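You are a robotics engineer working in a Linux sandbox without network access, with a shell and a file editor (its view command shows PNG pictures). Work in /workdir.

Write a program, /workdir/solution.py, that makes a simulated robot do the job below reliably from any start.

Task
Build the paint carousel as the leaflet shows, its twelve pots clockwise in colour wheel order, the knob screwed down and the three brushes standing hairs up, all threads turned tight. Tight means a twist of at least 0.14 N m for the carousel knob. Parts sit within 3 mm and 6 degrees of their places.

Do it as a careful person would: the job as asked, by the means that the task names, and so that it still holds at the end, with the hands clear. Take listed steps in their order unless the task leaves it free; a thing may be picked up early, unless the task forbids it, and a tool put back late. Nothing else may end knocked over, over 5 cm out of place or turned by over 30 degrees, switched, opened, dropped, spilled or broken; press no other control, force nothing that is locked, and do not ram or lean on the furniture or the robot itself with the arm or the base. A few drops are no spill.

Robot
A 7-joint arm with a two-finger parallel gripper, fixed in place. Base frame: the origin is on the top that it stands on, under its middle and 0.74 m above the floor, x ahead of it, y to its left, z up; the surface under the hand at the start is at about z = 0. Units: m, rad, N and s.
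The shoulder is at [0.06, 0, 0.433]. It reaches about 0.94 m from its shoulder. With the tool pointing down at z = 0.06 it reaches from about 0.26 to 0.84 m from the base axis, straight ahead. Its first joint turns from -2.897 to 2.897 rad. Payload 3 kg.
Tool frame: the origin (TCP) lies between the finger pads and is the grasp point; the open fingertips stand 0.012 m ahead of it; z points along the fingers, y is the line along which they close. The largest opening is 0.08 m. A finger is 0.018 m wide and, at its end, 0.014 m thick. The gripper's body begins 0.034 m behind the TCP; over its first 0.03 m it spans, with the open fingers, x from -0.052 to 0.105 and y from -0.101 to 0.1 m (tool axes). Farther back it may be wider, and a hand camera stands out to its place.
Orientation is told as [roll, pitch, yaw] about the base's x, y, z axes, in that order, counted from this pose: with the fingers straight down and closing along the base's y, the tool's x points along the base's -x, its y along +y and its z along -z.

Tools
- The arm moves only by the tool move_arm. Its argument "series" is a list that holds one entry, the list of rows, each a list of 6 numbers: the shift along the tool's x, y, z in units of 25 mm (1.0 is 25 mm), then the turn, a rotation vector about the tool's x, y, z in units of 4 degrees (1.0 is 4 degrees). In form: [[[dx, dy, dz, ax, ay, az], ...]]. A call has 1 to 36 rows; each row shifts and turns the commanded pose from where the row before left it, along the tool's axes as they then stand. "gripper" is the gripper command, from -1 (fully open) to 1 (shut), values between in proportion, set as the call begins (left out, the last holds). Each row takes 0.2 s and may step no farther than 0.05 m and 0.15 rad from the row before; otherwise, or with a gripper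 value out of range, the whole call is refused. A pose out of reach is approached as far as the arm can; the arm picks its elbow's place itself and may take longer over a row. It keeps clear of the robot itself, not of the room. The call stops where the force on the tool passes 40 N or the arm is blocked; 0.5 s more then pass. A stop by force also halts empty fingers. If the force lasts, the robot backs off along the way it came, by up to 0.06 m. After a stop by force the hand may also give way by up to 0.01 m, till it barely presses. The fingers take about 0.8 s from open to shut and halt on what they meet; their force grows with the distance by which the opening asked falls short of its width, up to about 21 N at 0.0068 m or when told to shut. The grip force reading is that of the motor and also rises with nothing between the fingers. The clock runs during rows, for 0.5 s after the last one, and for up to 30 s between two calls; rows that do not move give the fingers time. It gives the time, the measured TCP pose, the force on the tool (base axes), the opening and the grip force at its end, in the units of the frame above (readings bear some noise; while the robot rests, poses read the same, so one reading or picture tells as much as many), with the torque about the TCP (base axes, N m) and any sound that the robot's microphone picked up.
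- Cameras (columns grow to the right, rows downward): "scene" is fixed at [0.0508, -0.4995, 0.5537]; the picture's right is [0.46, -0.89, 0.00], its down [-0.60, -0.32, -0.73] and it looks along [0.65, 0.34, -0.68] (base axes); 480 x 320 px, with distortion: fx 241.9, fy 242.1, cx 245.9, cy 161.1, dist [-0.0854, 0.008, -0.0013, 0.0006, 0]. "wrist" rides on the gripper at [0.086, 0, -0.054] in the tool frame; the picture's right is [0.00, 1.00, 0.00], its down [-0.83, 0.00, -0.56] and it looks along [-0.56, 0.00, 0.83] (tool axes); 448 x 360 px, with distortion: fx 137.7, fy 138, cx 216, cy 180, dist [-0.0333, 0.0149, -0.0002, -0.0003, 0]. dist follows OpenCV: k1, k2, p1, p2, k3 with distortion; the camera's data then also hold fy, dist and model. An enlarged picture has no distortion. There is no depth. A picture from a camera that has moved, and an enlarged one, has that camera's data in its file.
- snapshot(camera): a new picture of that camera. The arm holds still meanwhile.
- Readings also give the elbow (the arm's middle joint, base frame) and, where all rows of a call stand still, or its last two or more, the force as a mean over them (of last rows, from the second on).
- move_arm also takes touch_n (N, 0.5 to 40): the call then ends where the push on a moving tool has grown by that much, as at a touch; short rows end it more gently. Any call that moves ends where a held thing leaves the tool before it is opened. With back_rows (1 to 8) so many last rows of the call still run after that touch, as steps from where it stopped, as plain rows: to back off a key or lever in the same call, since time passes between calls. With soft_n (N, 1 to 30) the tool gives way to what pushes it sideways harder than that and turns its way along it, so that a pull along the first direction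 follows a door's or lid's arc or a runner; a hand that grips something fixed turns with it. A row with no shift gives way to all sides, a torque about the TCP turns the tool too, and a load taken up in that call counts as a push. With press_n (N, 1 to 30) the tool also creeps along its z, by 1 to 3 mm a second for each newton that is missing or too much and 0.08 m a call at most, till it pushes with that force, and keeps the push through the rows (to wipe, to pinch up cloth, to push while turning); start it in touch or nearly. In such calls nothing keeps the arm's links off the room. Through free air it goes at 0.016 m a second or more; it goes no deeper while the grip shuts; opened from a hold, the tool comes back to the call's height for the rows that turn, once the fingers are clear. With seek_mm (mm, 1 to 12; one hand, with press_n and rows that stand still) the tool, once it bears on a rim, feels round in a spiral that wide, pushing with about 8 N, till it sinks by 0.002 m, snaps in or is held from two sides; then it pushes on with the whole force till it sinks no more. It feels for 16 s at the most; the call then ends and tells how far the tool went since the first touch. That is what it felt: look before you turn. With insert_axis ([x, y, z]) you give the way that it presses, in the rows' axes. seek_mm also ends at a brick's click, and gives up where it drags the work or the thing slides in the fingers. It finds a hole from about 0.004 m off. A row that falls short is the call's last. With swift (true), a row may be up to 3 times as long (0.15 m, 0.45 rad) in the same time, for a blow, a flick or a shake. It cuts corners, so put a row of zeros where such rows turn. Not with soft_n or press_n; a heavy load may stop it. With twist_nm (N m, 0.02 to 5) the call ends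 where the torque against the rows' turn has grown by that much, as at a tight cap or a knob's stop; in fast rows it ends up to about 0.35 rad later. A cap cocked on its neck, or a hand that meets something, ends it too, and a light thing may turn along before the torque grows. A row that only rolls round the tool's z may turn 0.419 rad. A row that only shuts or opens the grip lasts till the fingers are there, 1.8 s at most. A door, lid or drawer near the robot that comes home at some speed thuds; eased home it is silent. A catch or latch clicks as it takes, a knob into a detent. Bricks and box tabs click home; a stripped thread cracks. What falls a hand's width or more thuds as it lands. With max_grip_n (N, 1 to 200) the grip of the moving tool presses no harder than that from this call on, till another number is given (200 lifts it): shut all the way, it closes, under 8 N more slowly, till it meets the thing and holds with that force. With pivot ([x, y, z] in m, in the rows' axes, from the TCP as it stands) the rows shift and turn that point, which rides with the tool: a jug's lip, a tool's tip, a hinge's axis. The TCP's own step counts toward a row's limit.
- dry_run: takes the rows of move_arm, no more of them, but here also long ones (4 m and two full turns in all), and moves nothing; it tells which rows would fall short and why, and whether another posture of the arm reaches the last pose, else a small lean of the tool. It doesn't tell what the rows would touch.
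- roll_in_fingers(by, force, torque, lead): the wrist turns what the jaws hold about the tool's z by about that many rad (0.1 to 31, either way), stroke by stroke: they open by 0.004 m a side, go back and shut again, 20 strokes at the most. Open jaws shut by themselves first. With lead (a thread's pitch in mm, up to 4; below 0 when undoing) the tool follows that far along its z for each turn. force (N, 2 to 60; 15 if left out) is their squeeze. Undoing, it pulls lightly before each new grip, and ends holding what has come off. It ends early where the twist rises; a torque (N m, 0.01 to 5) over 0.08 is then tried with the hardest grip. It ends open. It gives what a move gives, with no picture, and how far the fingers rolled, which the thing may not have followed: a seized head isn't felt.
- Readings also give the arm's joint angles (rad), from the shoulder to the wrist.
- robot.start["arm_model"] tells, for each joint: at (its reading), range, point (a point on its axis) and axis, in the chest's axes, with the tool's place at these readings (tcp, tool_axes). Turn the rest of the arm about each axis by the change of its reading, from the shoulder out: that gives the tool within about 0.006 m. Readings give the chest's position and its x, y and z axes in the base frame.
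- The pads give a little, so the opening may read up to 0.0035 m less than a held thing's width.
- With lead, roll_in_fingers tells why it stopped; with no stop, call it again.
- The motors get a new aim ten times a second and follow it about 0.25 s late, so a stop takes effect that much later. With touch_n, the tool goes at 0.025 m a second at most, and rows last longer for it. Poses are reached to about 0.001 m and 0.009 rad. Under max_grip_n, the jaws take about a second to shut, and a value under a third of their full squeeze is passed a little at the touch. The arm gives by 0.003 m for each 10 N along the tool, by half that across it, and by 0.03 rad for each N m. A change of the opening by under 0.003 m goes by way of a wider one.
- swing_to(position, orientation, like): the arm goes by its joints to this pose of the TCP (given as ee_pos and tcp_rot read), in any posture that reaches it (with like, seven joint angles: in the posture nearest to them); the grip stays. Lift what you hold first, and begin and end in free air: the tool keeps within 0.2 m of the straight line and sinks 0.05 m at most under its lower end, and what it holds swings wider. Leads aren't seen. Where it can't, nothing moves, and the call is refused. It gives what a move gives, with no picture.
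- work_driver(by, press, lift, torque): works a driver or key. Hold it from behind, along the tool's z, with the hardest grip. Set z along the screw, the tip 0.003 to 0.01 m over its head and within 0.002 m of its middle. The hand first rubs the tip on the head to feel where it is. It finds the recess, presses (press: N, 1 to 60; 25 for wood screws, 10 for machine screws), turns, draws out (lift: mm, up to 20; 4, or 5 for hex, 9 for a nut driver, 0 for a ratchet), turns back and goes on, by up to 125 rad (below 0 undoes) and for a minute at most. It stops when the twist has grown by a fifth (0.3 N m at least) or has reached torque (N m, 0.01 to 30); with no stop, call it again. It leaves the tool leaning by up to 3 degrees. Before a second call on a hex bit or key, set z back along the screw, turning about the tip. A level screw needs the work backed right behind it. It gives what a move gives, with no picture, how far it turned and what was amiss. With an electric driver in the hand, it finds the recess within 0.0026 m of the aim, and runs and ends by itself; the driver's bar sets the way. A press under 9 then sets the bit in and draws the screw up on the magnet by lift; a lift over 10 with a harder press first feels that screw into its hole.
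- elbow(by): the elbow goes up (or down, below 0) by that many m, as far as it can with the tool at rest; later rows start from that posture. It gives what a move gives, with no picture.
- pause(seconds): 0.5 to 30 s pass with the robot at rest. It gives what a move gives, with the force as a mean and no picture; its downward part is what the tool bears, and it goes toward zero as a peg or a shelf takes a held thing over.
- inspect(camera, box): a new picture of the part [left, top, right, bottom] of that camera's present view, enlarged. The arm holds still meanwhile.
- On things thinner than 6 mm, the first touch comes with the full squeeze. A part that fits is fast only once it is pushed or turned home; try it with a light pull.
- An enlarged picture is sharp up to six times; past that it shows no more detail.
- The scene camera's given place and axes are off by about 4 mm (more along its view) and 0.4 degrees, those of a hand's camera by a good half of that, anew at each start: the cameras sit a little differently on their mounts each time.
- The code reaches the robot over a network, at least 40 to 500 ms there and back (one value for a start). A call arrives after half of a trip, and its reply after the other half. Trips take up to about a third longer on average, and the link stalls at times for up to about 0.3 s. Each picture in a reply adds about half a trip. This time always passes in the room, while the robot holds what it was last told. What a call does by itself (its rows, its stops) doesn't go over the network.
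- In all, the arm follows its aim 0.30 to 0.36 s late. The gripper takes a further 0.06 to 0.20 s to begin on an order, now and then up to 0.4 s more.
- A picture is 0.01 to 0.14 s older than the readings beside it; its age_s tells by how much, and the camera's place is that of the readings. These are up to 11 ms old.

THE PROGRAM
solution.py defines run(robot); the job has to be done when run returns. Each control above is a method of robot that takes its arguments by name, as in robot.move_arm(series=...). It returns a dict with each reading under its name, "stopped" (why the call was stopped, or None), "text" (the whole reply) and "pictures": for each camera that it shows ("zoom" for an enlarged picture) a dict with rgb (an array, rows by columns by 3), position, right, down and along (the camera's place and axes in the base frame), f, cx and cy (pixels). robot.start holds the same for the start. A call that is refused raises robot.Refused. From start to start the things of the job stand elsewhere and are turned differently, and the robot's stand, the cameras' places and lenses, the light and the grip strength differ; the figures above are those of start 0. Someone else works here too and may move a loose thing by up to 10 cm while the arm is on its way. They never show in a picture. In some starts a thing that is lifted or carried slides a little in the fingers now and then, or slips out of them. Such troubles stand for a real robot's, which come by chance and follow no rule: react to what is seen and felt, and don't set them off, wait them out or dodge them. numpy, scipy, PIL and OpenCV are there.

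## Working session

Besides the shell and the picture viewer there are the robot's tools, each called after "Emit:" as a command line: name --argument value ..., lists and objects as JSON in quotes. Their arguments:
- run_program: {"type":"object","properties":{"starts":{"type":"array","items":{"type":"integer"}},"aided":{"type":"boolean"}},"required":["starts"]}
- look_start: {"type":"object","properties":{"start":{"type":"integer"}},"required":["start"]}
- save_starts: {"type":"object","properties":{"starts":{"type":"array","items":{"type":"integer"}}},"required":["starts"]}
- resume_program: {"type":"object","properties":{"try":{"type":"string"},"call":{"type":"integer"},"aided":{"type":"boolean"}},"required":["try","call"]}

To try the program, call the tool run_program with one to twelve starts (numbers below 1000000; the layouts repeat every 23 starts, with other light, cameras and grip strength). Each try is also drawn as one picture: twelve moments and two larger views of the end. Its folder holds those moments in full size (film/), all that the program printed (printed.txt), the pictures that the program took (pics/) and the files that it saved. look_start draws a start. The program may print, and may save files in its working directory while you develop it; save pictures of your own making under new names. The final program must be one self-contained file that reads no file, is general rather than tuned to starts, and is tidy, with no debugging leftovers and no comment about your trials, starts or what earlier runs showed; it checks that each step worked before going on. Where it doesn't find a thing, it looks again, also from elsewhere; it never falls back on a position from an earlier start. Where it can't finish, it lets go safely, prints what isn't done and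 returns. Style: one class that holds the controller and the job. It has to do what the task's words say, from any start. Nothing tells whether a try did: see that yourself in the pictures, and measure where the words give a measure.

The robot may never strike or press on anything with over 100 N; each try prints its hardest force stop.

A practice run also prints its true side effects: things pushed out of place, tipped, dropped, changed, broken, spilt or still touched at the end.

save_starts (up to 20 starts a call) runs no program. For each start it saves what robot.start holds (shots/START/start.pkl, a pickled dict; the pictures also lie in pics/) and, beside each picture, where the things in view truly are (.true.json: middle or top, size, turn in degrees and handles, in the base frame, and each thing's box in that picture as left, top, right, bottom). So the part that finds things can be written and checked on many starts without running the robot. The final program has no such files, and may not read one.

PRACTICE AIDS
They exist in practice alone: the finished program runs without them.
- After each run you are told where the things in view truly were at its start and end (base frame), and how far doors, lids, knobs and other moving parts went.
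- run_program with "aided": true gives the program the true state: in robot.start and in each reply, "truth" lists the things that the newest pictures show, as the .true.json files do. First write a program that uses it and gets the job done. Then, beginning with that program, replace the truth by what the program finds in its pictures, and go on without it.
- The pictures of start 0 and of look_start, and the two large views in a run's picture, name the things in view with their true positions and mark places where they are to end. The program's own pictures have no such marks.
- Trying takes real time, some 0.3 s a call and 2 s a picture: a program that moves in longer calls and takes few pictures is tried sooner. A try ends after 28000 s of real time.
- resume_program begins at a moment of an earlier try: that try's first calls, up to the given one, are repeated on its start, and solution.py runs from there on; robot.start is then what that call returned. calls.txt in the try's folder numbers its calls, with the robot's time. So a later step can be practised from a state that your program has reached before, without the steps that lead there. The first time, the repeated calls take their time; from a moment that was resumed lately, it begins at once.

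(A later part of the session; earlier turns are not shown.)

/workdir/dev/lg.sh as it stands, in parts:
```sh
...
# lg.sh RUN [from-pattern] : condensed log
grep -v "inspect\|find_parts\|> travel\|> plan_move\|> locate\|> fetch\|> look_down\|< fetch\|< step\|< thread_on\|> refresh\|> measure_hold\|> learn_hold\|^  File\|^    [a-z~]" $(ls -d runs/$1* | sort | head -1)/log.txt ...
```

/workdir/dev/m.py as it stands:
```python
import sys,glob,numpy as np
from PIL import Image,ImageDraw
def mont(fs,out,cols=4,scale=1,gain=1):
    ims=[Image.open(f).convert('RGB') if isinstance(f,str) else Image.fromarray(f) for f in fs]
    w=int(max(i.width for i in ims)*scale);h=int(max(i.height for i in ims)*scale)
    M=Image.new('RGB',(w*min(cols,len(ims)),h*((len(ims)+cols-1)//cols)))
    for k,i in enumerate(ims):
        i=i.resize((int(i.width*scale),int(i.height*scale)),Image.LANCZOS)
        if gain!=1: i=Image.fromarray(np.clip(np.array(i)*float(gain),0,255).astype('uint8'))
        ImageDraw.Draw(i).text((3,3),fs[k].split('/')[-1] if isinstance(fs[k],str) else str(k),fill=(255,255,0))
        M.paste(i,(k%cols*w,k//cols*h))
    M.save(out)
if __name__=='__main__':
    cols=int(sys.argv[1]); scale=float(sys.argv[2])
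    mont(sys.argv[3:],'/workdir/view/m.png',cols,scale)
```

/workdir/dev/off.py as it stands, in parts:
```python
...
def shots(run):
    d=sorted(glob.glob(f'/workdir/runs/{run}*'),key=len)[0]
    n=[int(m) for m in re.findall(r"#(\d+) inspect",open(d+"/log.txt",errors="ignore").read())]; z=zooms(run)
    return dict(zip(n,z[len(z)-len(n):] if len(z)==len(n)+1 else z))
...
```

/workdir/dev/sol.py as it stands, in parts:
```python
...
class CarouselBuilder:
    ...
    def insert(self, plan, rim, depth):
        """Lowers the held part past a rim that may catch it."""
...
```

```bash
cd /workdir; sed -n '/> step brush 2/,$p' runs/044_start209/log.txt | cut -c1-230 | sed 's/\[\[\[\[.*//' | head -150
```

```text
  > step brush 2 loose
    > mount brush 2
      > place_for brush 2
        > read_block
          > look_down [0.3998 0.2977] 0.3000
            > travel [0.3377 0.2929 0.2198 3.2195 0.35  ] 
              #653 move_arm t=1219 rows=8 {} [0.3368, 0.2925, 0.2406] F [-0.2, -0.2, 0.0] T [0.02, -0.05, 0.02] w 0.026 0.0  
              #654 move_arm t=1220 rows=2 {} [0.3374, 0.2922, 0.2195] F [0.9, 0.4, 0.0] T [-0.01, -0.02, 0.01] w 0.026 0.0  
          #655 inspect [171, 109, 260, 180]
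          fit read_block [0.3997 0.2981 1.7525] support 0.70
        < read_block  [[0.3962 0.3172],[0.3848 0.2854]] 
        > hardest_hole brush 2
        < hardest_hole [0.3848 0.2854]  
      < place_for [[0.3848 0.2854],0.1000,0.1350]  
      > take brush 2 fn
        > plan_move brush 2 [10] fn
        < plan_move plan([ 0.6175  0.4582  0.126   2.8399 -0.55  ] cost 0.05 z 0.005 tilt 0.00 n1/1)  
        #656 move_arm t=1223 rows=3 {gripper:0.3400} [0.3373, 0.2923, 0.2196] F [-0.1, -0.01, -0.02] T [-0.03, 0.01, 0.0] w 0.026 0.0  
        > travel [ 0.6175  0.4582  0.202   2.8399 -0.55  ]
          #657 move_arm t=1224 rows=4 {} [0.3383, 0.2928, 0.2901] F [-0.6, 0.0, 0.2] T [0.0, -0.02, 0.01] w 0.026 0.1  
          #658 move_arm t=1228 rows=15 {} [0.6177, 0.4582, 0.2915] F [-0.1, 0.1, 0.9] T [0.01, -0.02, -0.01] w 0.026 0.1  
          #659 move_arm t=1230 rows=5 {} [0.6166, 0.4584, 0.2011] F [0.4, -0.4, -1.1] T [-0.02, 0.01, 0.0] w 0.026 0.1  
        > follow_moves
          #660 inspect [0, 0, 448, 360]
          > find_parts [view] [] [[0.4133 0.1289],[1.0133 0.7289]] 0.6000
          < find_parts {}  
        < follow_moves False  
        > measure_part brush 2
          #661 inspect [154, 99, 279, 200]
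          > locate [view] [brush 2]
            fit fit_part [-0.0005 -0.0005  0.     -0.      0.      0.    ] support 0.74
          < locate brush 2@[0.617  0.4589] z0.0050 t0.00 f1.07 s0.74  TRUE [] 
          > locate [view] [brush 2@[0.617  0.4589] z0.0050 t0.00 f1.07 s0.74]
            fit fit_part [-0.0012  0.      0.     -0.     -0.      0.    ] support 0.70
          < locate brush 2@[0.617  0.4589] z0.0050 t0.00 f2.61 s0.70  TRUE [] 
        #662 move_arm t=1232 rows=2 {} [0.6172, 0.4593, 0.2023] F [-0.3, 0.7, -0.3] T [0.0, -0.01, 0.02] w 0.026 0.3  
        #663 move_arm t=1236 rows=9 {touch_n:4.0000} [0.6161, 0.4582, 0.1264] F [0.7, 0.7, 0.1] T [-0.02, 0.0, 0.02] w 0.026 0.0  
        #664 move_arm t=1237 rows=2 {} [0.617, 0.459, 0.1263] F [-0.7, -0.2, 0.3] T [-0.03, -0.02, 0.01] w 0.026 0.0  
        #665 move_arm t=1239 rows=3 {gripper:1.0000} [0.6171, 0.4588, 0.1262] F [-0.03, 0.17, -0.33] T [0.02, 0.03, 0.0] w 0.0101 42.6  
        #666 move_arm t=1241 rows=8 {} [0.6177, 0.4585, 0.1657] F [-0.7, 0.5, 0.2] T [0.0, -0.01, -0.01] w 0.0101 43.3  
        #667 move_arm t=1243 rows=3 {} [0.6169, 0.4594, 0.1962] F [0.8, -0.1, 0.0] T [-0.03, 0.0, -0.01] w 0.0101 42.9  
      < take True  
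      > bring fn
        > travel [ 0.3674  0.2753  0.3102  0.5239 -0.557 ]
          #668 move_arm t=1246 rows=10 {} [0.6075, 0.4509, 0.3964] F [-0.2, 0.0, -1.1] T [-0.01, -0.01, 0.01] w 0.0101 43.1  
          #669 move_arm t=1251 rows=23 {} [0.3682, 0.2745, 0.3965] F [-0.3, -0.1, -0.7] T [0.0, -0.02, 0.01] w 0.0101 43.2  
          > swing [ 0.3674  0.2753  0.3963  0.5239 -0.557 ] [ 0.6914 -0.5555  0.0115  2.9132 -0.3639  0.25    0.5076]
            #670 swing_to t=1253 rows=  [0.3677, 0.275, 0.3966] F [0.3, -0.3, 0.4] T [0.02, 0.0, 0.01] w 0.0101 42.6  
            #671 pause t=1255 rows= {seconds:0.5000} [0.3677, 0.275, 0.3967] F [-0.05, 0.16, -0.09] T [0.01, 0.02, 0.01] w 0.0101 43.4  
          < swing True  
          #672 move_arm t=1256 rows=5 {} [0.3673, 0.2756, 0.3093] F [0.7, 0.4, 0.2] T [-0.02, 0.01, 0.0] w 0.0101 43.4  
        > measure_hold
          #673 inspect [67, 92, 365, 331]
          fit measure_brush [-0.0002  0.0001  0.1214 -0.581 ] support 0.62
        < measure_hold True hold([-0.0002  0.      0.1214] -0.581) TRUE [] 
      ! bring RuntimeError('the hand cannot leave the brush 2 as it now holds it')
    ! mount RuntimeError('the hand cannot leave the brush 2 as it now holds it')
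  ! step RuntimeError('the hand cannot leave the brush 2 as it now holds it')
  > recover
    > put_down [6]
      > bring fn
        > travel [ 0.643   0.0563  0.1171 -0.0863  0.619 ]
          #674 move_arm t=1262 rows=19 {} [0.643, 0.0572, 0.1966] F [-0.3, 0.7, -0.6] T [0.02, 0.01, 0.03] w 0.0101 42.9  
          #675 move_arm t=1263 rows=5 {} [0.6437, 0.0561, 0.1166] F [-0.1, -0.1, 0.6] T [-0.01, 0.0, 0.0] w 0.0101 43.3  
        > measure_hold
          #676 inspect [66, 89, 366, 330]
        < measure_hold False hold([-0.0002  0.      0.1214] -0.581) TRUE [] 
      < bring plan([ 0.643   0.0563  0.0471 -0.0863  0.619 ] cost 7.21 z 0.000 tilt 1.20 n1/1)  
      > lower 0.0000 True
        #677 move_arm t=1267 rows=15 {touch_n:6.0000} [0.6435, 0.0565, 0.0514] F [0.7, 0.4, -0.1] T [0.0, -0.03, -0.01] w 0.0101 43.0  
        #678 move_arm t=1270 rows=6 {touch_n:3.0000} [0.6439, 0.0564, 0.0466] F [1.3, -0.4, 1.8] T [0.01, 0.2, 0.01] w 0.01 43.0  
      > release plan([ 0.643   0.0563  0.0471 -0.0863  0.619 ] cost 7.21 z 0.000 tilt 1.20 n1/1) 0.0000 loose
        #679 move_arm t=1271 rows=3 {gripper:0.3400} [0.6429, 0.0568, 0.0455] F [0.19, 0.13, 0.45] T [0.0, 0.0, -0.02] w 0.0259 0.1  
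        #680 move_arm t=1272 rows=3 {} [0.6435, 0.0563, 0.0578] F [0.7, -0.3, 0.1] T [-0.01, 0.01, -0.04] w 0.0259 0.1  
        #681 move_arm t=1274 rows=4 {} [0.6438, 0.0561, 0.116] F [0.6, 0.6, -0.5] T [0.03, 0.0, -0.02] w 0.0259 0.0  
    > measure_post
      > look_down [0.3998 0.2977] 0.3000
        > travel [0.4553 0.3259 0.2198 0.4695 0.35  ] [[arr(3, 5),arr(15, 5),[[0.4553 0.3259 0.2198 0.4695 0.35  ]]],[0.6681 0.3892 0.0007 2.0835 0.0797 1.014  0.1454]]
          #682 move_arm t=1276 rows=4 {} [0.6439, 0.0562, 0.1903] F [-0.5, -0.6, -0.4] T [-0.03, -0.02, 0.01] w 0.0259 0.1  
          #683 move_arm t=1280 rows=16 {} [0.4551, 0.3256, 0.2198] F [-0.3, 1.0, 0.5] T [0.0, -0.03, 0.06] w 0.0259 0.1  
      > follow_moves
        #684 inspect [0, 0, 448, 360]
        > find_parts [view] [] [[ 0.1001 -0.0013],[0.7001 0.5987]] 0.6000
        < find_parts {}  
      < follow_moves False  
      #685 inspect [163, 103, 269, 189]
      fit sight_post [0.4001 0.2982] support 0.71
    < measure_post  [0.4001 0.2982] 
    > read_wheel
      > look_down [0.4001 0.2982] 0.4300
        > travel [0.4556 0.3264 0.3498 0.4698 0.35  ] 
          #686 move_arm t=1283 rows=7 {} [0.4558, 0.3253, 0.3502] F [0.0, 0.0, 0.0] T [0.01, -0.02, 0.01] w 0.0259 0.0  
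      #687 inspect [150, 92, 283, 198]
      fit read_wheel [0.3987 0.2982 1.2625] support 0.53
    < read_wheel  p0 [0.4291 0.3935] centre [0.3987 0.2982] 
  > step brush 2 lost
    > find brush 2
      > look_down [0.6  0.06] 0.3300 0.3500 0.0000 None
        > travel [ 0.6617  0.0514  0.2498 -0.1393  0.35  ] 
          #688 move_arm t=1287 rows=17 {} [0.662, 0.0535, 0.2495] F [0.4, -0.8, -0.2] T [-0.02, 0.0, 0.0] w 0.0259 0.0  
          #689 move_arm t=1288 rows=2 {} [0.6621, 0.0516, 0.2502] F [-0.3, 0.2, -0.8] T [0.01, 0.0, 0.05] w 0.0259 0.0  
      #690 inspect [0, 0, 448, 360]
      #691 inspect [121, 68, 310, 220]
      > blobs [view,view] brush 2 0.0063 [[-0.36 -0.12],[0.908 0.716]]
      < blobs [rec]  
      > examine brush 2 [0.5782 0.0622]
        > look_down [0.5782 0.0622] 0.2413 0.3500 0
          > travel [0.6289 0.0984 0.1611 0.6195 0.35  ] 
            #692 move_arm t=1291 rows=8 {} [0.629, 0.0973, 0.1606] F [0.3, -0.1, -0.1] T [0.0, 0.02, -0.01] w 0.0259 0.1  
        #693 inspect [127, 74, 305, 217]
        > blobs [view] brush 2 0.0063 [[ 0.4632 -0.0528],[0.6932 0.1772]] 0.0010
        < blobs [rec]  
        > look_down [0.5797 0.0624] 0.2413 0 0.1100
          > travel [0.5602 0.0485 0.1873 0.6195 0.    ] 
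 [0.629  0.0973 0.1895 0.6153 0.352 ]],arr(4, 5),[[0.5602 0.0485 0.1873 0.6195 0.    ]]],[ 0.0963  0.3129 -0.      2.3866 -0.      0.4422 -0.5232]]
            #694 move_arm t=1293 rows=3 {} [0.6291, 0.0973, 0.19] F [0.7, 0.3, -0.4] T [-0.02, -0.03, -0.02] w 0.0259 0.1  
            #695 move_arm t=1295 rows=5 {} [0.5601, 0.0489, 0.1897] F [-0.2, -0.5, 0.0] T [-0.02, 0.01, -0.01] w 0.0259 0.0  
            #696 move_arm t=1296 rows=2 {} [0.5602, 0.0477, 0.1878] F [-0.9, 0.4, 0.5] T [0.03, -0.01, -0.03] w 0.0259 0.1  
        #697 inspect [139, 95, 294, 220]
        > locate [view,view] [8] 0.0120 True
          fit fit_part [-0.     -0.      0.      0.0018  0.0081 -0.0005] support 0.63
          fit fit_part [-0.0007 -0.0002 -0.      0.0006  0.0356  0.0012] support 0.23
          fit fit_part [ 0.0004 -0.     -0.0011 -0.0006 -0.0155  0.0004] support 0.30
          fit fit_part [-0.0006 -0.0008  0.0003  0.0023  0.0138  0.0179] support 0.24
          fit fit_part [-0.0008  0.      0.0017 -0.0026 -0.0245  0.0062] support 0.18
          fit fit_part [ 0.0003 -0.0004  0.      0.0021  0.0003  0.0089] support 0.22
        < locate brush 2@[0.6015 0.0605] z0.0000 t1.57 f-0.08 s0.63  TRUE [] 
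      < examine True  
  > step brush 2 loose
    > mount brush 2
      > place_for brush 2
        > read_block
          > look_down [0.4001 0.2982] 0.3000
            > travel [0.4215 0.3567 0.2198 1.2198 0.35  ] [[arr(5, 5),arr(14, 5),arr(3, 5)],[ 0.8224  0.2432 -0.0007  2.0952 -0.1472  1.132  -0.3134]]
              #698 move_arm t=1299 rows=6 {} [0.5605, 0.048, 0.2898] F [0.2, 0.2, 0.7] T [-0.01, 0.02, -0.02] w 0.0259 0.0  
              #699 move_arm t=1303 rows=15 {} [0.4216, 0.3575, 0.2906] F [0.3, 0.1, -0.2] T [-0.02, -0.02, 0.01] w 0.0259 0.0  
              #700 move_arm t=1304 rows=4 {} [0.4231, 0.3573, 0.22] F [-0.7, 0.3, 0.0] T [-0.01, -0.02, 0.0] w 0.0259 0.1  
          #701 inspect [173, 109, 261, 180]
          fit read_block [0.4001 0.2981 1.7486] support 0.70
        < read_block  [[0.3966 0.3173],[0.3852 0.2855]] 
        > hardest_hole brush 2
        < hardest_hole [0.3852 0.2855]  
      < place_for [[0.3852 0.2855],0.1000,0.1350]  
      > take brush 2 fn
        > plan_move brush 2 [10] fn
        < plan_move plan([ 0.6474  0.0567  0.0157  3.0589 -0.45  ] cost 0.39 z 0.000 tilt -1.57 n1/1)  
        #702 move_arm t=1307 rows=3 {gripper:0.3400} [0.423, 0.3573, 0.2202] F [-0.19, 0.56, 0.07] T [-0.04, -0.01, 0.01] w 0.0259 0.0  
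        > travel [ 0.6474  0.0567  0.0857  3.0589 -0.45  ]
          #703 move_arm t=1309 rows=3 {} [0.4224, 0.3568, 0.2646] F [0.1, 0.8, 0.4] T [-0.03, 0.0, -0.02] w 0.0259 0.0  
          #704 move_arm t=1314 rows=20 {} [0.6491, 0.0572, 0.2637] F [-0.3, 0.6, 0.2] T [0.01, -0.03, 0.0] w 0.0259 0.1  
```

```bash
cd /workdir; tail -62 runs/044_start209/log.txt | cut -c1-230 | sed 's/\[\[\[\[.*//'; echo; sed -n '350,380p' runs/044_start203/log.txt | cut -c1-200; grep -a -n "Setback\|^ *! " runs/044_start20[47]/log.txt runs/044_start21[01]/log.txt runs/044_start206/log.txt | cut -c1-170
```

```text
        #708 move_arm t=1320 rows=9 {touch_n:4.0000} [0.6472, 0.057, 0.015] F [-0.4, 0.8, 0.4] T [-0.02, -0.05, -0.01] w 0.0259 0.0  
        #709 move_arm t=1322 rows=2 {} [0.6465, 0.0562, 0.0157] F [-0.4, 0.4, -0.2] T [-0.03, 0.0, -0.01] w 0.0259 0.0  
        #710 move_arm t=1324 rows=3 {gripper:1.0000} [0.6465, 0.0563, 0.0157] F [0.09, -0.15, 0.08] T [0.0, 0.04, 0.0] w 0.0093 42.9  
        #711 move_arm t=1326 rows=8 {} [0.6477, 0.0561, 0.0551] F [-0.5, -0.1, -0.9] T [-0.01, -0.02, 0.04] w 0.0093 42.6  
        #712 move_arm t=1327 rows=3 {} [0.646, 0.0564, 0.0862] F [-0.1, 0.0, 1.1] T [0.02, -0.01, 0.03] w 0.0093 43.4  
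      < take True  
      > bring fn
        > travel [0.3948 0.281  0.3096 2.6985 1.1258]
          #713 move_arm t=1331 rows=14 {} [0.6455, 0.0573, 0.3955] F [-0.6, -0.5, 0.1] T [-0.02, 0.01, 0.02] w 0.0093 43.0  
          #714 move_arm t=1335 rows=17 {} [0.3956, 0.2789, 0.3964] F [0.0, -0.1, -0.7] T [0.02, -0.02, 0.02] w 0.0093 42.8  
          > swing [0.3948 0.281  0.3956 2.6985 1.1258] [ 1.0615 -0.2291  0.0031  2.6098 -1.2938  1.2116 -0.826 ]
          < swing False  
          #715 move_arm t=1337 rows=5 {} [0.3945, 0.2823, 0.3085] F [-0.8, -0.3, -0.4] T [0.0, -0.01, -0.01] w 0.0093 43.0  
        > measure_hold
          #716 inspect [165, 177, 267, 258]
        ! measure_hold error("OpenCV(4.12.0) /io/opencv/modules/imgproc/src/imgwarp.cpp:1703: error: (-215:Assertion failed) !_map1.empty() in function 'remap'\n")
      ! bring error("OpenCV(4.12.0) /io/opencv/modules/imgproc/src/imgwarp.cpp:1703: error: (-215:Assertion failed) !_map1.empty() in function 'remap'\n")
    ! mount error("OpenCV(4.12.0) /io/opencv/modules/imgproc/src/imgwarp.cpp:1703: error: (-215:Assertion failed) !_map1.empty() in function 'remap'\n")
  ! step error("OpenCV(4.12.0) /io/opencv/modules/imgproc/src/imgwarp.cpp:1703: error: (-215:Assertion failed) !_map1.empty() in function 'remap'\n")
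! build error("OpenCV(4.12.0) /io/opencv/modules/imgproc/src/imgwarp.cpp:1703: error: (-215:Assertion failed) !_map1.empty() in function 'remap'\n")
Traceback (most recent call last):
  File "solution.py", line 2209, in run
    c.build()
    ~~~~~~~^^
  File "solution.py", line 2143, in g
    r = f(self, *a, **k)
  File "solution.py", line 2058, in build
    self.step(next((part for part in undone if part.state == "lost" and not part.sought), undone[0]))
    ~~~~~~~~~^^^^^^^^^^^^^^^^^^^^^^^^^^^^^^^^^^^^^^^^^^^^^^^^^^^^^^^^^^^^^^^^^^^^^^^^^^^^^^^^^^^^^^^^
  File "solution.py", line 2143, in g
    r = f(self, *a, **k)
  File "solution.py", line 2025, in step
    self.mount(part)
    ~~~~~~~~~~^^^^^^
  File "solution.py", line 2143, in g
    r = f(self, *a, **k)
  File "solution.py", line 1937, in mount
    plan = self.bring(plan_leaving)
  File "solution.py", line 2143, in g
    r = f(self, *a, **k)
  File "solution.py", line 1729, in bring
    if not self.measure_hold():
           ~~~~~~~~~~~~~~~~~^^
  File "solution.py", line 2143, in g
    r = f(self, *a, **k)
  File "solution.py", line 1020, in measure_hold
    return self.measure_brush()
           ~~~~~~~~~~~~~~~~~~^^
  File "solution.py", line 1056, in measure_brush
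    scores = self.edge_score(view, points[tip] @ turns + shifts[:, None], tangents[tip] @ turns, .0005)
  File "solution.py", line 683, in edge_score
    left, right = (cv2.remap(rgb, np.float32(pixels + side * across), None, cv2.INTER_LINEAR,
    ^^^^^^^^^^^
  File "solution.py", line 683, in <genexpr>
    left, right = (cv2.remap(rgb, np.float32(pixels + side * across), None, cv2.INTER_LINEAR,
                   ~~~~~~~~~^^^^^^^^^^^^^^^^^^^^^^^^^^^^^^^^^^^^^^^^^^^^^^^^^^^^^^^^^^^^^^^^^
cv2.error: OpenCV(4.12.0) /io/opencv/modules/imgproc/src/imgwarp.cpp:1703: error: (-215:Assertion failed) !_map1.empty() in function 'remap'


cpu total 40

        > plan_move washer [7] fn
      < take False  
      > move_aside washer
        > take washer fn
          > plan_move washer [14] fn
          > plan_tight washer fn
            > wriggle_out [ 0.1224  0.2722  0.0133  4.2914 -0.05  ] 0.0680 None []
            < wriggle_out [5]  
            > wriggle_out [ 0.1224  0.2722  0.0163  4.2914 -0.05  ] 0.0520 arr(40, 3) [washer]
            > wriggle_out [ 0.1224  0.2722  0.0137  4.2914 -0.1   ] 0.0680 None []
            < wriggle_out [5]  
            > wriggle_out [ 0.1224  0.2722  0.0167  4.2914 -0.1   ] 0.0520 arr(40, 3) [washer]
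        < take False  
      ! move_aside RuntimeError('the hand cannot get at the washer')
    ! mount RuntimeError('the hand cannot get at the washer')
  ! step RuntimeError('the hand cannot get at the washer')
  > recover
    > measure_post
      > look_down [0.2986 0.3464] 0.3000
        > travel [0.2499 0.3853 0.2198 2.4676 0.35  ] [[[[0.2419 0.3709 0.2204 2.7157 0.351 ]],arr(3, 5),[[0.2499 0.3853 0.2198 2.4676 0.35  ]]],[ 1.1877  0.121  -0.002   2.537  -0.5606  0.666  -0.805
          #80 move_arm t=135 rows=4 {} [0.251, 0.3847, 0.2195] F [-0.3, -0.3, -0.3] T [-0.02, -0.01, 0.01] w 0.0 17.0  
      > follow_moves
        #81 inspect [0, 0, 448, 360]
        > find_parts [view] [10] [[-0.0007  0.0453],[0.5993 0.6453]] 0.6000
        < find_parts {orange:[0.2873 0.2173],amber:[0.4253 0.3313],lime:[0.4433 0.2113],green:[0.1793 0.3773],indigo:[0.4153 0.4373],sleeve:[0.0153 0.2173],block:[0.3553 0.1693],knob:[0.1853 0.2893]} 
      < follow_moves False  
      #82 inspect [179, 116, 254, 176]
      fit sight_post [0.2987 0.3462] support 0.87
    < measure_post  [0.2987 0.3462] 
  > step washer lost
    > find washer
runs/044_start204/log.txt:2205:    ! straighten RuntimeError('the hand touched something on its way in')
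runs/044_start204/log.txt:2206:  ! check_work RuntimeError('the hand touched something on its way in')
runs/044_start207/log.txt:786:      ! take RuntimeError('the amber slipped out of the fingers')
runs/044_start207/log.txt:787:    ! mount RuntimeError('the amber slipped out of the fingers')
runs/044_start207/log.txt:788:  ! step RuntimeError('the amber slipped out of the fingers')
runs/044_start207/log.txt:791:  ! recover RuntimeError('the arm was held up')
runs/044_start207/log.txt:1030:      ! take RuntimeError('the lime slipped out of the fingers')
runs/044_start207/log.txt:1031:    ! mount RuntimeError('the lime slipped out of the fingers')
runs/044_start207/log.txt:1032:  ! step RuntimeError('the lime slipped out of the fingers')
runs/044_start207/log.txt:1669:        ! travel RuntimeError('the magenta slipped out of the fingers')
runs/044_start207/log.txt:1670:      ! bring RuntimeError('the magenta slipped out of the fingers')
runs/044_start207/log.txt:1671:    ! mount RuntimeError('the magenta slipped out of the fingers')
runs/044_start207/log.txt:1672:  ! step RuntimeError('the magenta slipped out of the fingers')
runs/044_start210/log.txt:1427:        ! measure_hold RuntimeError('the indigo does not sit properly in the hand')
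runs/044_start210/log.txt:1428:      ! insert RuntimeError('the indigo does not sit properly in the hand')
runs/044_start210/log.txt:1429:    ! mount RuntimeError('the indigo does not sit properly in the hand')
runs/044_start210/log.txt:1430:  ! step RuntimeError('the indigo does not sit properly in the hand')
runs/044_start211/log.txt:802:        ! measure_part RuntimeError('the orange is not where it was')
runs/044_start211/log.txt:803:      ! take RuntimeError('the orange is not where it was')
runs/044_start211/log.txt:804:    ! mount RuntimeError('the orange is not where it was')
runs/044_start211/log.txt:805:  ! step RuntimeError('the orange is not where it was')
runs/044_start211/log.txt:1753:      ! take RuntimeError('the sleeve slipped out of the fingers')
runs/044_start211/log.txt:1754:    ! mount RuntimeError('the sleeve slipped out of the fingers')
runs/044_start211/log.txt:1755:  ! step RuntimeError('the sleeve slipped out of the fingers')
runs/044_start211/log.txt:1758:  ! recover RuntimeError('the arm was held up')
runs/044_start206/log.txt:392:            ! take RuntimeError('the blue slipped out of the fingers')
runs/044_start206/log.txt:393:          ! move_aside RuntimeError('the blue slipped out of the fingers')
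runs/044_start206/log.txt:394:        ! make_room RuntimeError('the blue slipped out of the fingers')
runs/044_start206/log.txt:395:      ! place_for RuntimeError('the blue slipped out of the fingers')
runs/044_start206/log.txt:396:    ! mount RuntimeError('the blue slipped out of the fingers')
runs/044_start206/log.txt:397:  ! step RuntimeError('the blue slipped out of the fingers')
runs/044_start206/log.txt:957:        ! measure_part RuntimeError('the coral is not where it was')
runs/044_start206/log.txt:958:      ! take RuntimeError('the coral is not where it was')
runs/044_start206/log.txt:959:    ! mount RuntimeError('the coral is not where it was')
runs/044_start206/log.txt:960:  ! step RuntimeError('the coral is not where it was')
```

View /workdir/runs/044_start203/film.png

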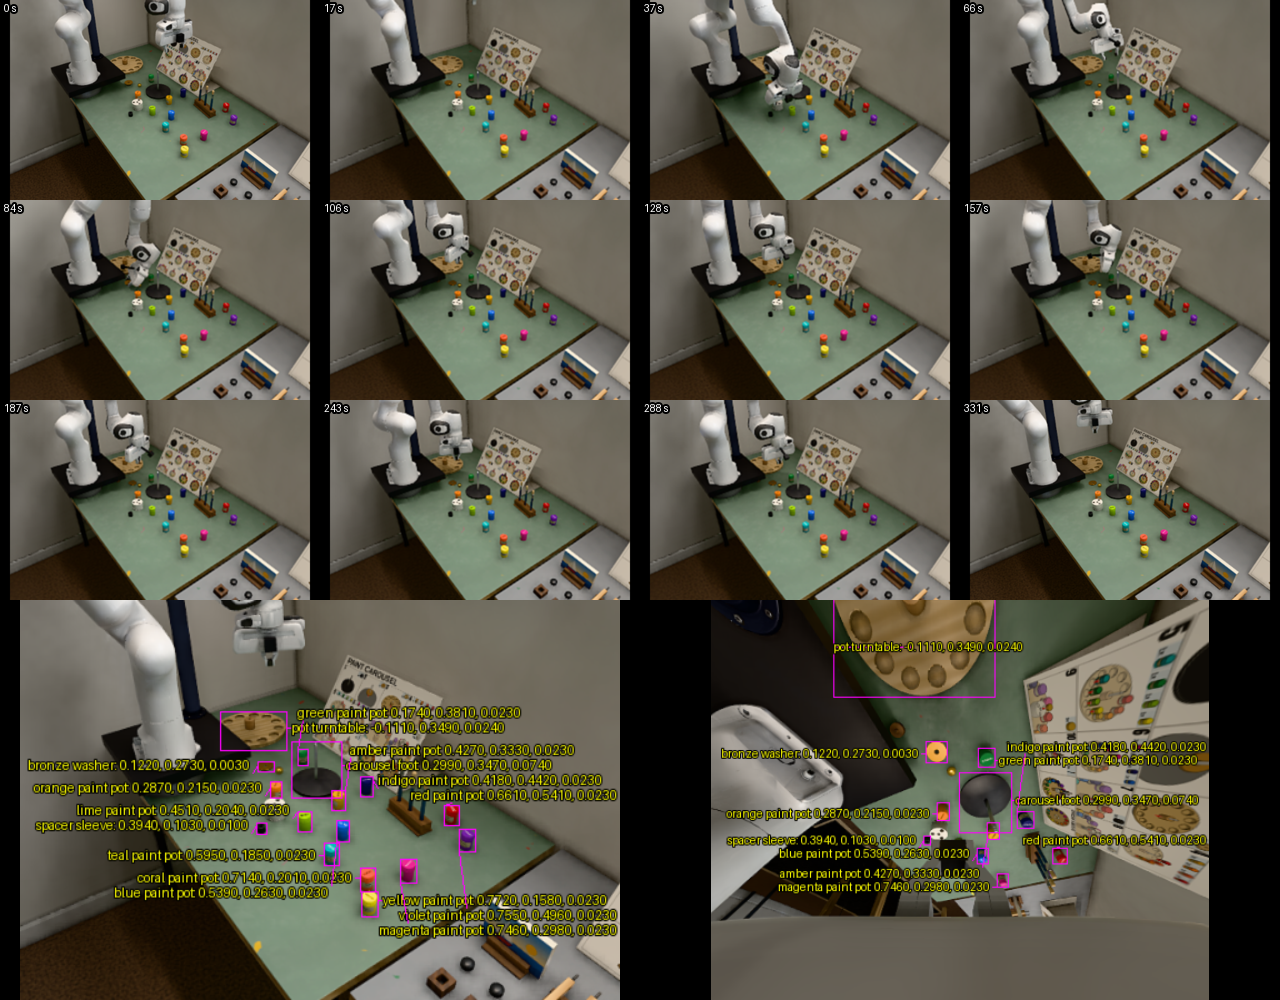

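```bash
cd /workdir; python - <<'EOF'
import sys; sys.path.insert(0,'dev')
from off import *
s=shots('044_start203')
mont([s[k] for k in (39,44,45,51,59,64,66,69,70,72,76,78)],'/workdir/view/m.png',4,.8)
EOF
sed -n '2175,2215p' runs/044_start204/log.txt | cut -c1-250 | sed 's/\[\[\[\[.*//'; sed -n '780,797p' runs/044_start207/log.txt | cut -c1-330
```

```text
        < swing True  
      #738 move_arm t=1389 rows=10 {touch_n:4.0000} [0.2652, 0.3643, 0.2205] F [-0.4, 0.0, -0.3] T [-0.03, 0.01, 0.03] w 0.0262 0.2  
      #739 move_arm t=1391 rows=2 {} [0.2658, 0.3658, 0.2214] F [0.6, 0.1, 0.3] T [-0.01, 0.0, 0.03] w 0.0262 0.1  
      #740 move_arm t=1392 rows=3 {gripper:1.0000} [0.2657, 0.3658, 0.2215] F [0.07, 0.01, 0.51] T [0.03, -0.02, 0.02] w 0.0104 25.2  
      #741 move_arm t=1393 rows=2 {} [0.2618, 0.3674, 0.2214] F [0.5, -1.5, 4.6] T [-0.14, -0.03, 0.03] w 0.0104 25.0  
      #742 move_arm t=1395 rows=2 {} [0.2613, 0.368, 0.2215] F [1.2, -1.1, 3.9] T [-0.11, -0.1, 0.0] w 0.0104 25.3  
      > release plan([ 0.261   0.3681  0.221   0.3519 -0.35  ] cost 2.30 z 0.100 tilt 0.00 n3/1) 0.1000 mounted
        #743 move_arm t=1397 rows=3 {gripper:0.3400} [0.2611, 0.368, 0.2216] F [0.3, 0.07, 0.2] T [0.02, 0.01, 0.0] w 0.0262 0.1  
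        #744 move_arm t=1398 rows=4 {} [0.2608, 0.3688, 0.2325] F [0.0, -1.0, 0.2] T [0.01, 0.02, 0.01] w 0.0262 0.0  
        #745 move_arm t=1400 rows=5 {} [0.2613, 0.3683, 0.3105] F [0.0, 0.2, -0.2] T [0.02, 0.01, 0.01] w 0.0262 0.0  
    > read_brush brush 1
      > look_down [0.2779 0.3769] 0.4300
        > travel [0.3375 0.3951 0.3498 0.2966 0.35  ] 
          #746 move_arm t=1402 rows=8 {} [0.3371, 0.3945, 0.3496] F [-0.3, 0.3, 0.0] T [0.04, -0.04, -0.02] w 0.0262 0.1  
      #747 inspect [176, 113, 256, 178]
    < read_brush [ 0.001  -0.0025]  
    > read_brush brush 2
      > look_down [0.2779 0.3769] 0.4300
        > travel [0.3375 0.3951 0.3498 0.2966 0.35  ] 
          #748 move_arm t=1404 rows=2 {} [0.3377, 0.3956, 0.3492] F [0.3, 0.1, 0.3] T [0.02, 0.0, 0.02] w 0.0262 0.0  
      #749 inspect [175, 112, 257, 178]
    < read_brush [ 0.006  -0.0035]  
    > straighten brush 2 [ 0.006  -0.0035]
      > plan_move brush 2 [10] fn
      < plan_move plan([ 0.2781  0.3954  0.221   4.5237 -0.72  ] cost 1.97 z 0.100 tilt 0.00 n3/1)  
      #750 move_arm t=1406 rows=3 {gripper:0.3400} [0.3377, 0.3956, 0.3492] F [-0.15, -0.13, 0.35] T [0.02, -0.02, 0.04] w 0.0262 0.0  
      > travel [ 0.2828  0.3927  0.31    4.5237 -0.72  ]
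        #751 move_arm t=1414 rows=36 {} [0.2895, 0.3936, 0.3153] F [-0.6, 0.3, 0.6] T [-0.02, 0.0, -0.02] w 0.0262 0.0  
        #752 move_arm t=1416 rows=6 {} [0.2829, 0.3919, 0.3092] F [0.8, -0.6, -0.5] T [0.0, 0.0, 0.01] w 0.0262 0.1  
      #753 move_arm t=1419 rows=10 {touch_n:4.0000} [0.2829, 0.3921, 0.2539] F [0.5, 0.5, -0.3] T [0.01, 0.06, 0.01] w 0.0262 0.1 STOP stopped in row 7: the force on the tool changed by as much a {'stopped in row 7': "the force on the tool changed by
    ! straighten RuntimeError('the hand touched something on its way in')
  ! check_work RuntimeError('the hand touched something on its way in')
  > let_go
    #754 move_arm t=1424 rows=17 {touch_n:10.0000} [0.2832, 0.393, 0.3301] F [-0.3, 1.0, 0.7] T [0.0, 0.02, 0.01] w 0.0262 0.1  
< build   cpu 43.5
cpu total 44
          fit search_hold [ 0.0004 -0.0001  0.0378  0.    ] support 0.80
          fit search_hold [ 0.0004 -0.0001  0.0378  0.    ] support 0.87
          fit search_hold [ 0.0004 -0.0001  0.0378 -0.    ] support 0.79
        < learn_hold  hold([ 0.0004 -0.0001  0.0378] 0.000) 
        #227 move_arm t=384 rows=3 {} [0.2569, -0.4013, 0.0457] F [-0.6, -0.1, -0.8] T [-0.04, 0.0, 0.03] w 0.033 42.4  
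        #228 move_arm t=386 rows=4 {} [0.2578, -0.4012, 0.1068] F [0.2, 0.1, 0.2] T [0.01, -0.03, 0.0] w 0.0 33.4  
      ! take RuntimeError('the amber slipped out of the fingers')
    ! mount RuntimeError('the amber slipped out of the fingers')
  ! step RuntimeError('the amber slipped out of the fingers')
  > recover
    #229 move_arm t=387 rows=2 {} [0.2578, -0.4012, 0.1066] F [-0.2, -1.0, -0.6] T [0.04, 0.02, -0.01] w 0.0 33.3 STOP stopped in row 1: the held thing left the tool; the commande {'stopped in row 1': 'the held thing left the tool; the commanded pose is now the measured one'}
  ! recover RuntimeError('the arm was held up')
  > recover
    #230 move_arm t=388 rows=2 {} [0.2578, -0.4012, 0.1067] F [0.2, 0.6, 0.6] T [-0.03, -0.04, 0.0] w 0.0 33.6  
    > measure_post
      > look_down [0.5828 0.043 ] 0.3000
        > travel [0.6449 0.0481 0.2198 0.0821 0.35  ] [[arr(3, 5),arr(29, 5),[[0.6449 0.0481 0.2198 0.0821 0.35  ]]],[0.0823 0.5789 0.     1.7615 0.0001 1.1513 0.0002]]
          #231 move_arm t=389 rows=4 {} [0.2573, -0.4009, 0.1642] F [-0.7, -0.3, 0.6] T [0.01, -0.02, -0.01] w 0.0 33.0  
```

View /workdir/view/m.png

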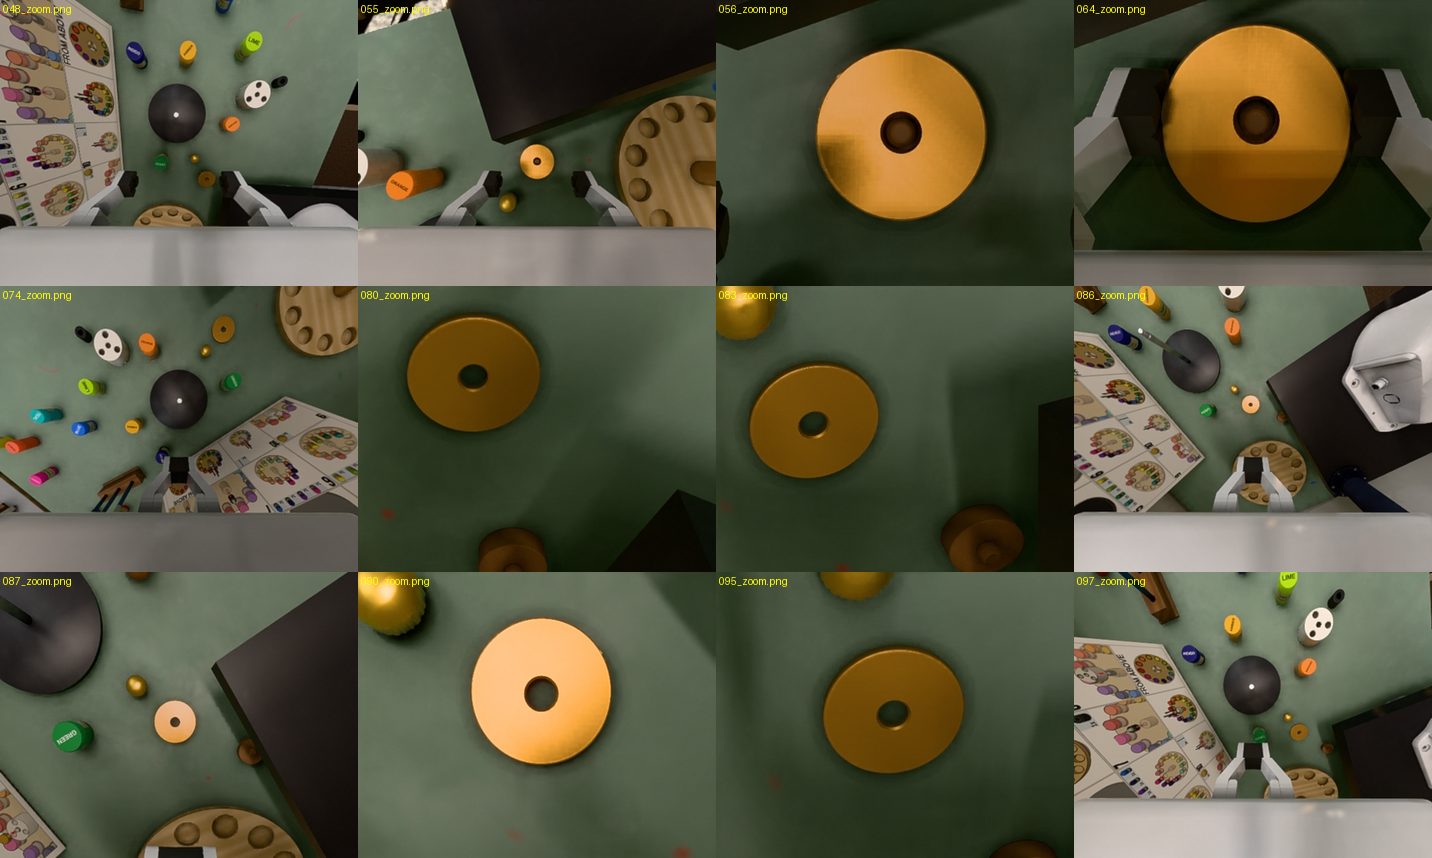

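```bash
cd /workdir; python - <<'EOF'
import sys; sys.path.insert(0,'dev')
from off import *
s=shots('044_start204'); ks=sorted(s)[-16:]; print(ks)
mont([s[k] for k in ks],'/workdir/view/m.png',4,.8)
EOF
sed -n '/> step brush 1/,$p' runs/044_start204/log.txt | grep -a "step brush\|< locate\|measure_hold.*hold\|< bring\|read_brush\|read_block \|gripper:\|touch_n:[36]" | cut -c1-170; for s in 200 201 202 205 206 207 208 210 211; do echo $s $(grep -a "< read_brush" runs/044_start$s/log.txt | sed 's/.*read_brush//'); done
```

```text
[671, 678, 680, 685, 694, 699, 704, 705, 713, 715, 720, 729, 731, 733, 747, 749]
  > step brush 1 loose
          fit read_block [0.2785 0.3767 1.5036] support 0.69
        < read_block  [[0.2798 0.3962],[0.261  0.3681],[0.2947 0.3658]] 
        #633 move_arm t=1198 rows=3 {gripper:0.3400} [0.279, 0.4393, 0.22] F [-0.04, -0.05, -0.09] T [-0.01, -0.02, 0.05] w 0.0271 0.1  
          < locate brush 1@[0.513  0.4358] z0.0050 t0.00 f-2.07 s0.84  TRUE [] 
          < locate brush 1@[0.513  0.4358] z0.0050 t0.00 f2.88 s0.83  TRUE [] 
        #639 move_arm t=1210 rows=3 {gripper:1.0000} [0.5124, 0.4359, 0.1264] F [-0.11, -0.2, 0.13] T [0.0, -0.02, 0.04] w 0.0103 24.7  
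        < measure_hold True hold([-0.0005  0.      0.1212] -0.564) TRUE [] 
        < measure_hold False hold([-0.0005  0.      0.1212] -0.569) TRUE [] 
      < bring plan([ 0.2615  0.3684  0.2212  3.6579 -0.5642] cost 0.03 z 0.100 tilt 0.00 n3/1)  
        < measure_hold False hold([-0.0005  0.      0.1212] -0.565) TRUE [] 
        #653 move_arm t=1237 rows=6 {touch_n:6.0000} [0.2601, 0.3686, 0.2256] F [0.6, -0.1, 0.5] T [0.02, -0.01, -0.02] w 0.0103 24.9  
        #654 move_arm t=1238 rows=8 {touch_n:3.0000} [0.2604, 0.3687, 0.2223] F [0.4, 0.2, 0.5] T [-0.04, 0.01, 0.03] w 0.0103 25.4 STOP stopped in row 5: the force on th
        #655 move_arm t=1240 rows=6 {touch_n:3.0000} [0.26, 0.369, 0.2223] F [0.2, -0.5, 0.1] T [-0.03, 0.01, 0.03] w 0.0103 25.0 STOP stopped in row 3: the force on the 
        #656 move_arm t=1241 rows=3 {gripper:0.3400} [0.2611, 0.3687, 0.2222] F [0.05, -0.01, 0.09] T [-0.01, -0.03, 0.01] w 0.0261 0.0  
        < locate brush 1@[0.2599 0.368 ] z0.1054 t0.05 f0.27 s0.86  TRUE [] 
  > step brush 2 loose
          fit read_block [0.2776 0.3759 1.542 ] support 0.70
        < read_block  [[0.2781 0.3954],[0.2942 0.3657]] 
        #664 move_arm t=1253 rows=3 {gripper:0.3400} [0.2206, 0.3528, 0.2193] F [0.04, 0.04, -0.17] T [0.01, 0.04, 0.0] w 0.0261 0.1  
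          < locate brush 2@[0.5605 0.4358] z0.0050 t0.00 f0.74 s0.78  TRUE [] 
          < locate brush 2@[0.5605 0.4359] z0.0050 t0.00 f0.60 s0.78  TRUE [] 
        #674 move_arm t=1274 rows=3 {gripper:1.0000} [0.5602, 0.4363, 0.1261] F [0.12, 0.22, -0.12] T [0.0, 0.02, -0.01] w 0.0101 25.4  
        < measure_hold True hold([0.0004 0.     0.1211] -0.742) TRUE [] 
        < measure_hold False hold([0.0004 0.     0.1213] -0.737) TRUE [] 
      < bring plan([ 0.2779  0.3951  0.2211  4.1757 -0.7416] cost 0.06 z 0.100 tilt 0.00 n3/1)  
        < measure_hold False hold([0.0004 0.     0.1213] -0.738) TRUE [] 
        #687 move_arm t=1299 rows=6 {touch_n:6.0000} [0.2779, 0.3955, 0.2255] F [-0.5, -0.4, -1.0] T [0.03, -0.03, -0.02] w 0.0101 25.1  
        #688 move_arm t=1301 rows=8 {touch_n:3.0000} [0.2778, 0.3956, 0.2221] F [0.0, -0.5, 1.1] T [-0.02, -0.01, 0.02] w 0.0101 24.8 STOP stopped in row 6: the force on 
        #689 move_arm t=1302 rows=5 {touch_n:3.0000} [0.2776, 0.3958, 0.222] F [-0.5, 0.0, 1.5] T [0.06, 0.02, -0.02] w 0.0101 24.6 STOP stopped in row 3: the force on th
        #690 move_arm t=1304 rows=3 {gripper:0.3400} [0.2777, 0.3957, 0.222] F [-0.02, 0.29, 0.44] T [-0.03, -0.02, 0.0] w 0.0265 0.0  
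        < locate brush 2@[0.279  0.3955] z0.1061 t0.04 f0.89 s0.88  TRUE [] 
  > step brush 3 loose
          fit read_block [0.2773 0.376  1.4883] support 0.78
        < read_block  [[0.2933 0.3649]] 
        #700 move_arm t=1319 rows=3 {gripper:0.3400} [0.2202, 0.3529, 0.2202] F [0.06, -0.21, 0.17] T [0.0, -0.03, 0.02] w 0.0265 0.1  
          < locate brush 3@[0.6059 0.432 ] z0.0050 t0.00 f-2.20 s0.76  TRUE [] 
          < locate brush 3@[0.6058 0.432 ] z0.0050 t0.00 f-2.17 s0.71  TRUE [] 
        #709 move_arm t=1337 rows=3 {gripper:1.0000} [0.6062, 0.4326, 0.1262] F [0.02, -0.21, 0.33] T [-0.01, -0.03, 0.0] w 0.0103 25.4  
        < measure_hold True hold([-0.0002 -0.      0.121 ] -0.741) TRUE [] 
        < measure_hold False hold([-0.0002 -0.      0.121 ] -0.741) TRUE [] 
      < bring plan([ 0.2935  0.3648  0.221   2.6319 -0.7411] cost 1.75 z 0.100 tilt 0.00 n3/1)  
        < measure_hold False hold([-0.0002 -0.      0.1212] -0.738) TRUE [] 
        #722 move_arm t=1359 rows=6 {touch_n:6.0000} [0.2931, 0.3632, 0.2252] F [0.4, -0.3, -0.8] T [0.02, 0.02, 0.0] w 0.0103 25.0  
        #723 move_arm t=1361 rows=8 {touch_n:3.0000} [0.2932, 0.3633, 0.2221] F [-0.9, 0.3, 0.0] T [-0.03, 0.0, -0.01] w 0.0103 25.0 STOP stopped in row 6: the force on t
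        #724 move_arm t=1362 rows=5 {touch_n:3.0000} [0.2935, 0.3634, 0.222] F [0.1, 0.8, 1.3] T [-0.01, 0.02, 0.0] w 0.0103 24.6 STOP stopped in row 3: the force on the 
        #725 move_arm t=1364 rows=3 {gripper:0.3400} [0.2934, 0.3635, 0.222] F [-0.06, 0.02, -0.05] T [0.04, 0.01, 0.0] w 0.0262 0.0  
        < locate brush 3@[0.2922 0.363 ] z0.1052 t0.04 f-0.39 s0.87  TRUE [] 
    > read_brush brush 1
    < read_brush [ 0.006  -0.0035]  
      #734 move_arm t=1376 rows=3 {gripper:0.3400} [0.2257, 0.4113, 0.3489] F [0.1, 0.0, -0.05] T [0.0, 0.0, -0.01] w 0.0262 0.0  
      #740 move_arm t=1392 rows=3 {gripper:1.0000} [0.2657, 0.3658, 0.2215] F [0.07, 0.01, 0.51] T [0.03, -0.02, 0.02] w 0.0104 25.2  
        #743 move_arm t=1397 rows=3 {gripper:0.3400} [0.2611, 0.368, 0.2216] F [0.3, 0.07, 0.2] T [0.02, 0.01, 0.0] w 0.0262 0.1  
    > read_brush brush 1
    < read_brush [ 0.001  -0.0025]  
    > read_brush brush 2
    < read_brush [ 0.006  -0.0035]  
      #750 move_arm t=1406 rows=3 {gripper:0.3400} [0.3377, 0.3956, 0.3492] F [-0.15, -0.13, 0.35] T [0.02, -0.02, 0.04] w 0.0262 0.0  
200 [-0.0005 0.001 ] [0.0005 0.001 ] [ 0. -0.001]
201 [ 0. -0.001] [-0.002 -0.0005] [-0.001 0.001]
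202 [0.0005 0.001 ] [-0.001 0.0005] [-0.0015 0.0005]
205 [0.0025 0.0015] [-0.002 0.0005] [ 0. -0.002]
206 [-0.0015 0. ] [0. 0.0005] [0.0015 0.0005]
207 [0.0005 0.0015] [0.001 0. ] [-0.0005 0.0005]
208 [-0.0005 0. ] [-0.0005 0. ] [-0.002 0.0015]
210 [-0.0005 0.002 ] [0.0005 0.0005] [-0.0005 -0.0005]
211 [0.0005 0. ] [0.0005 0.001 ] [0.001 0.003]
```

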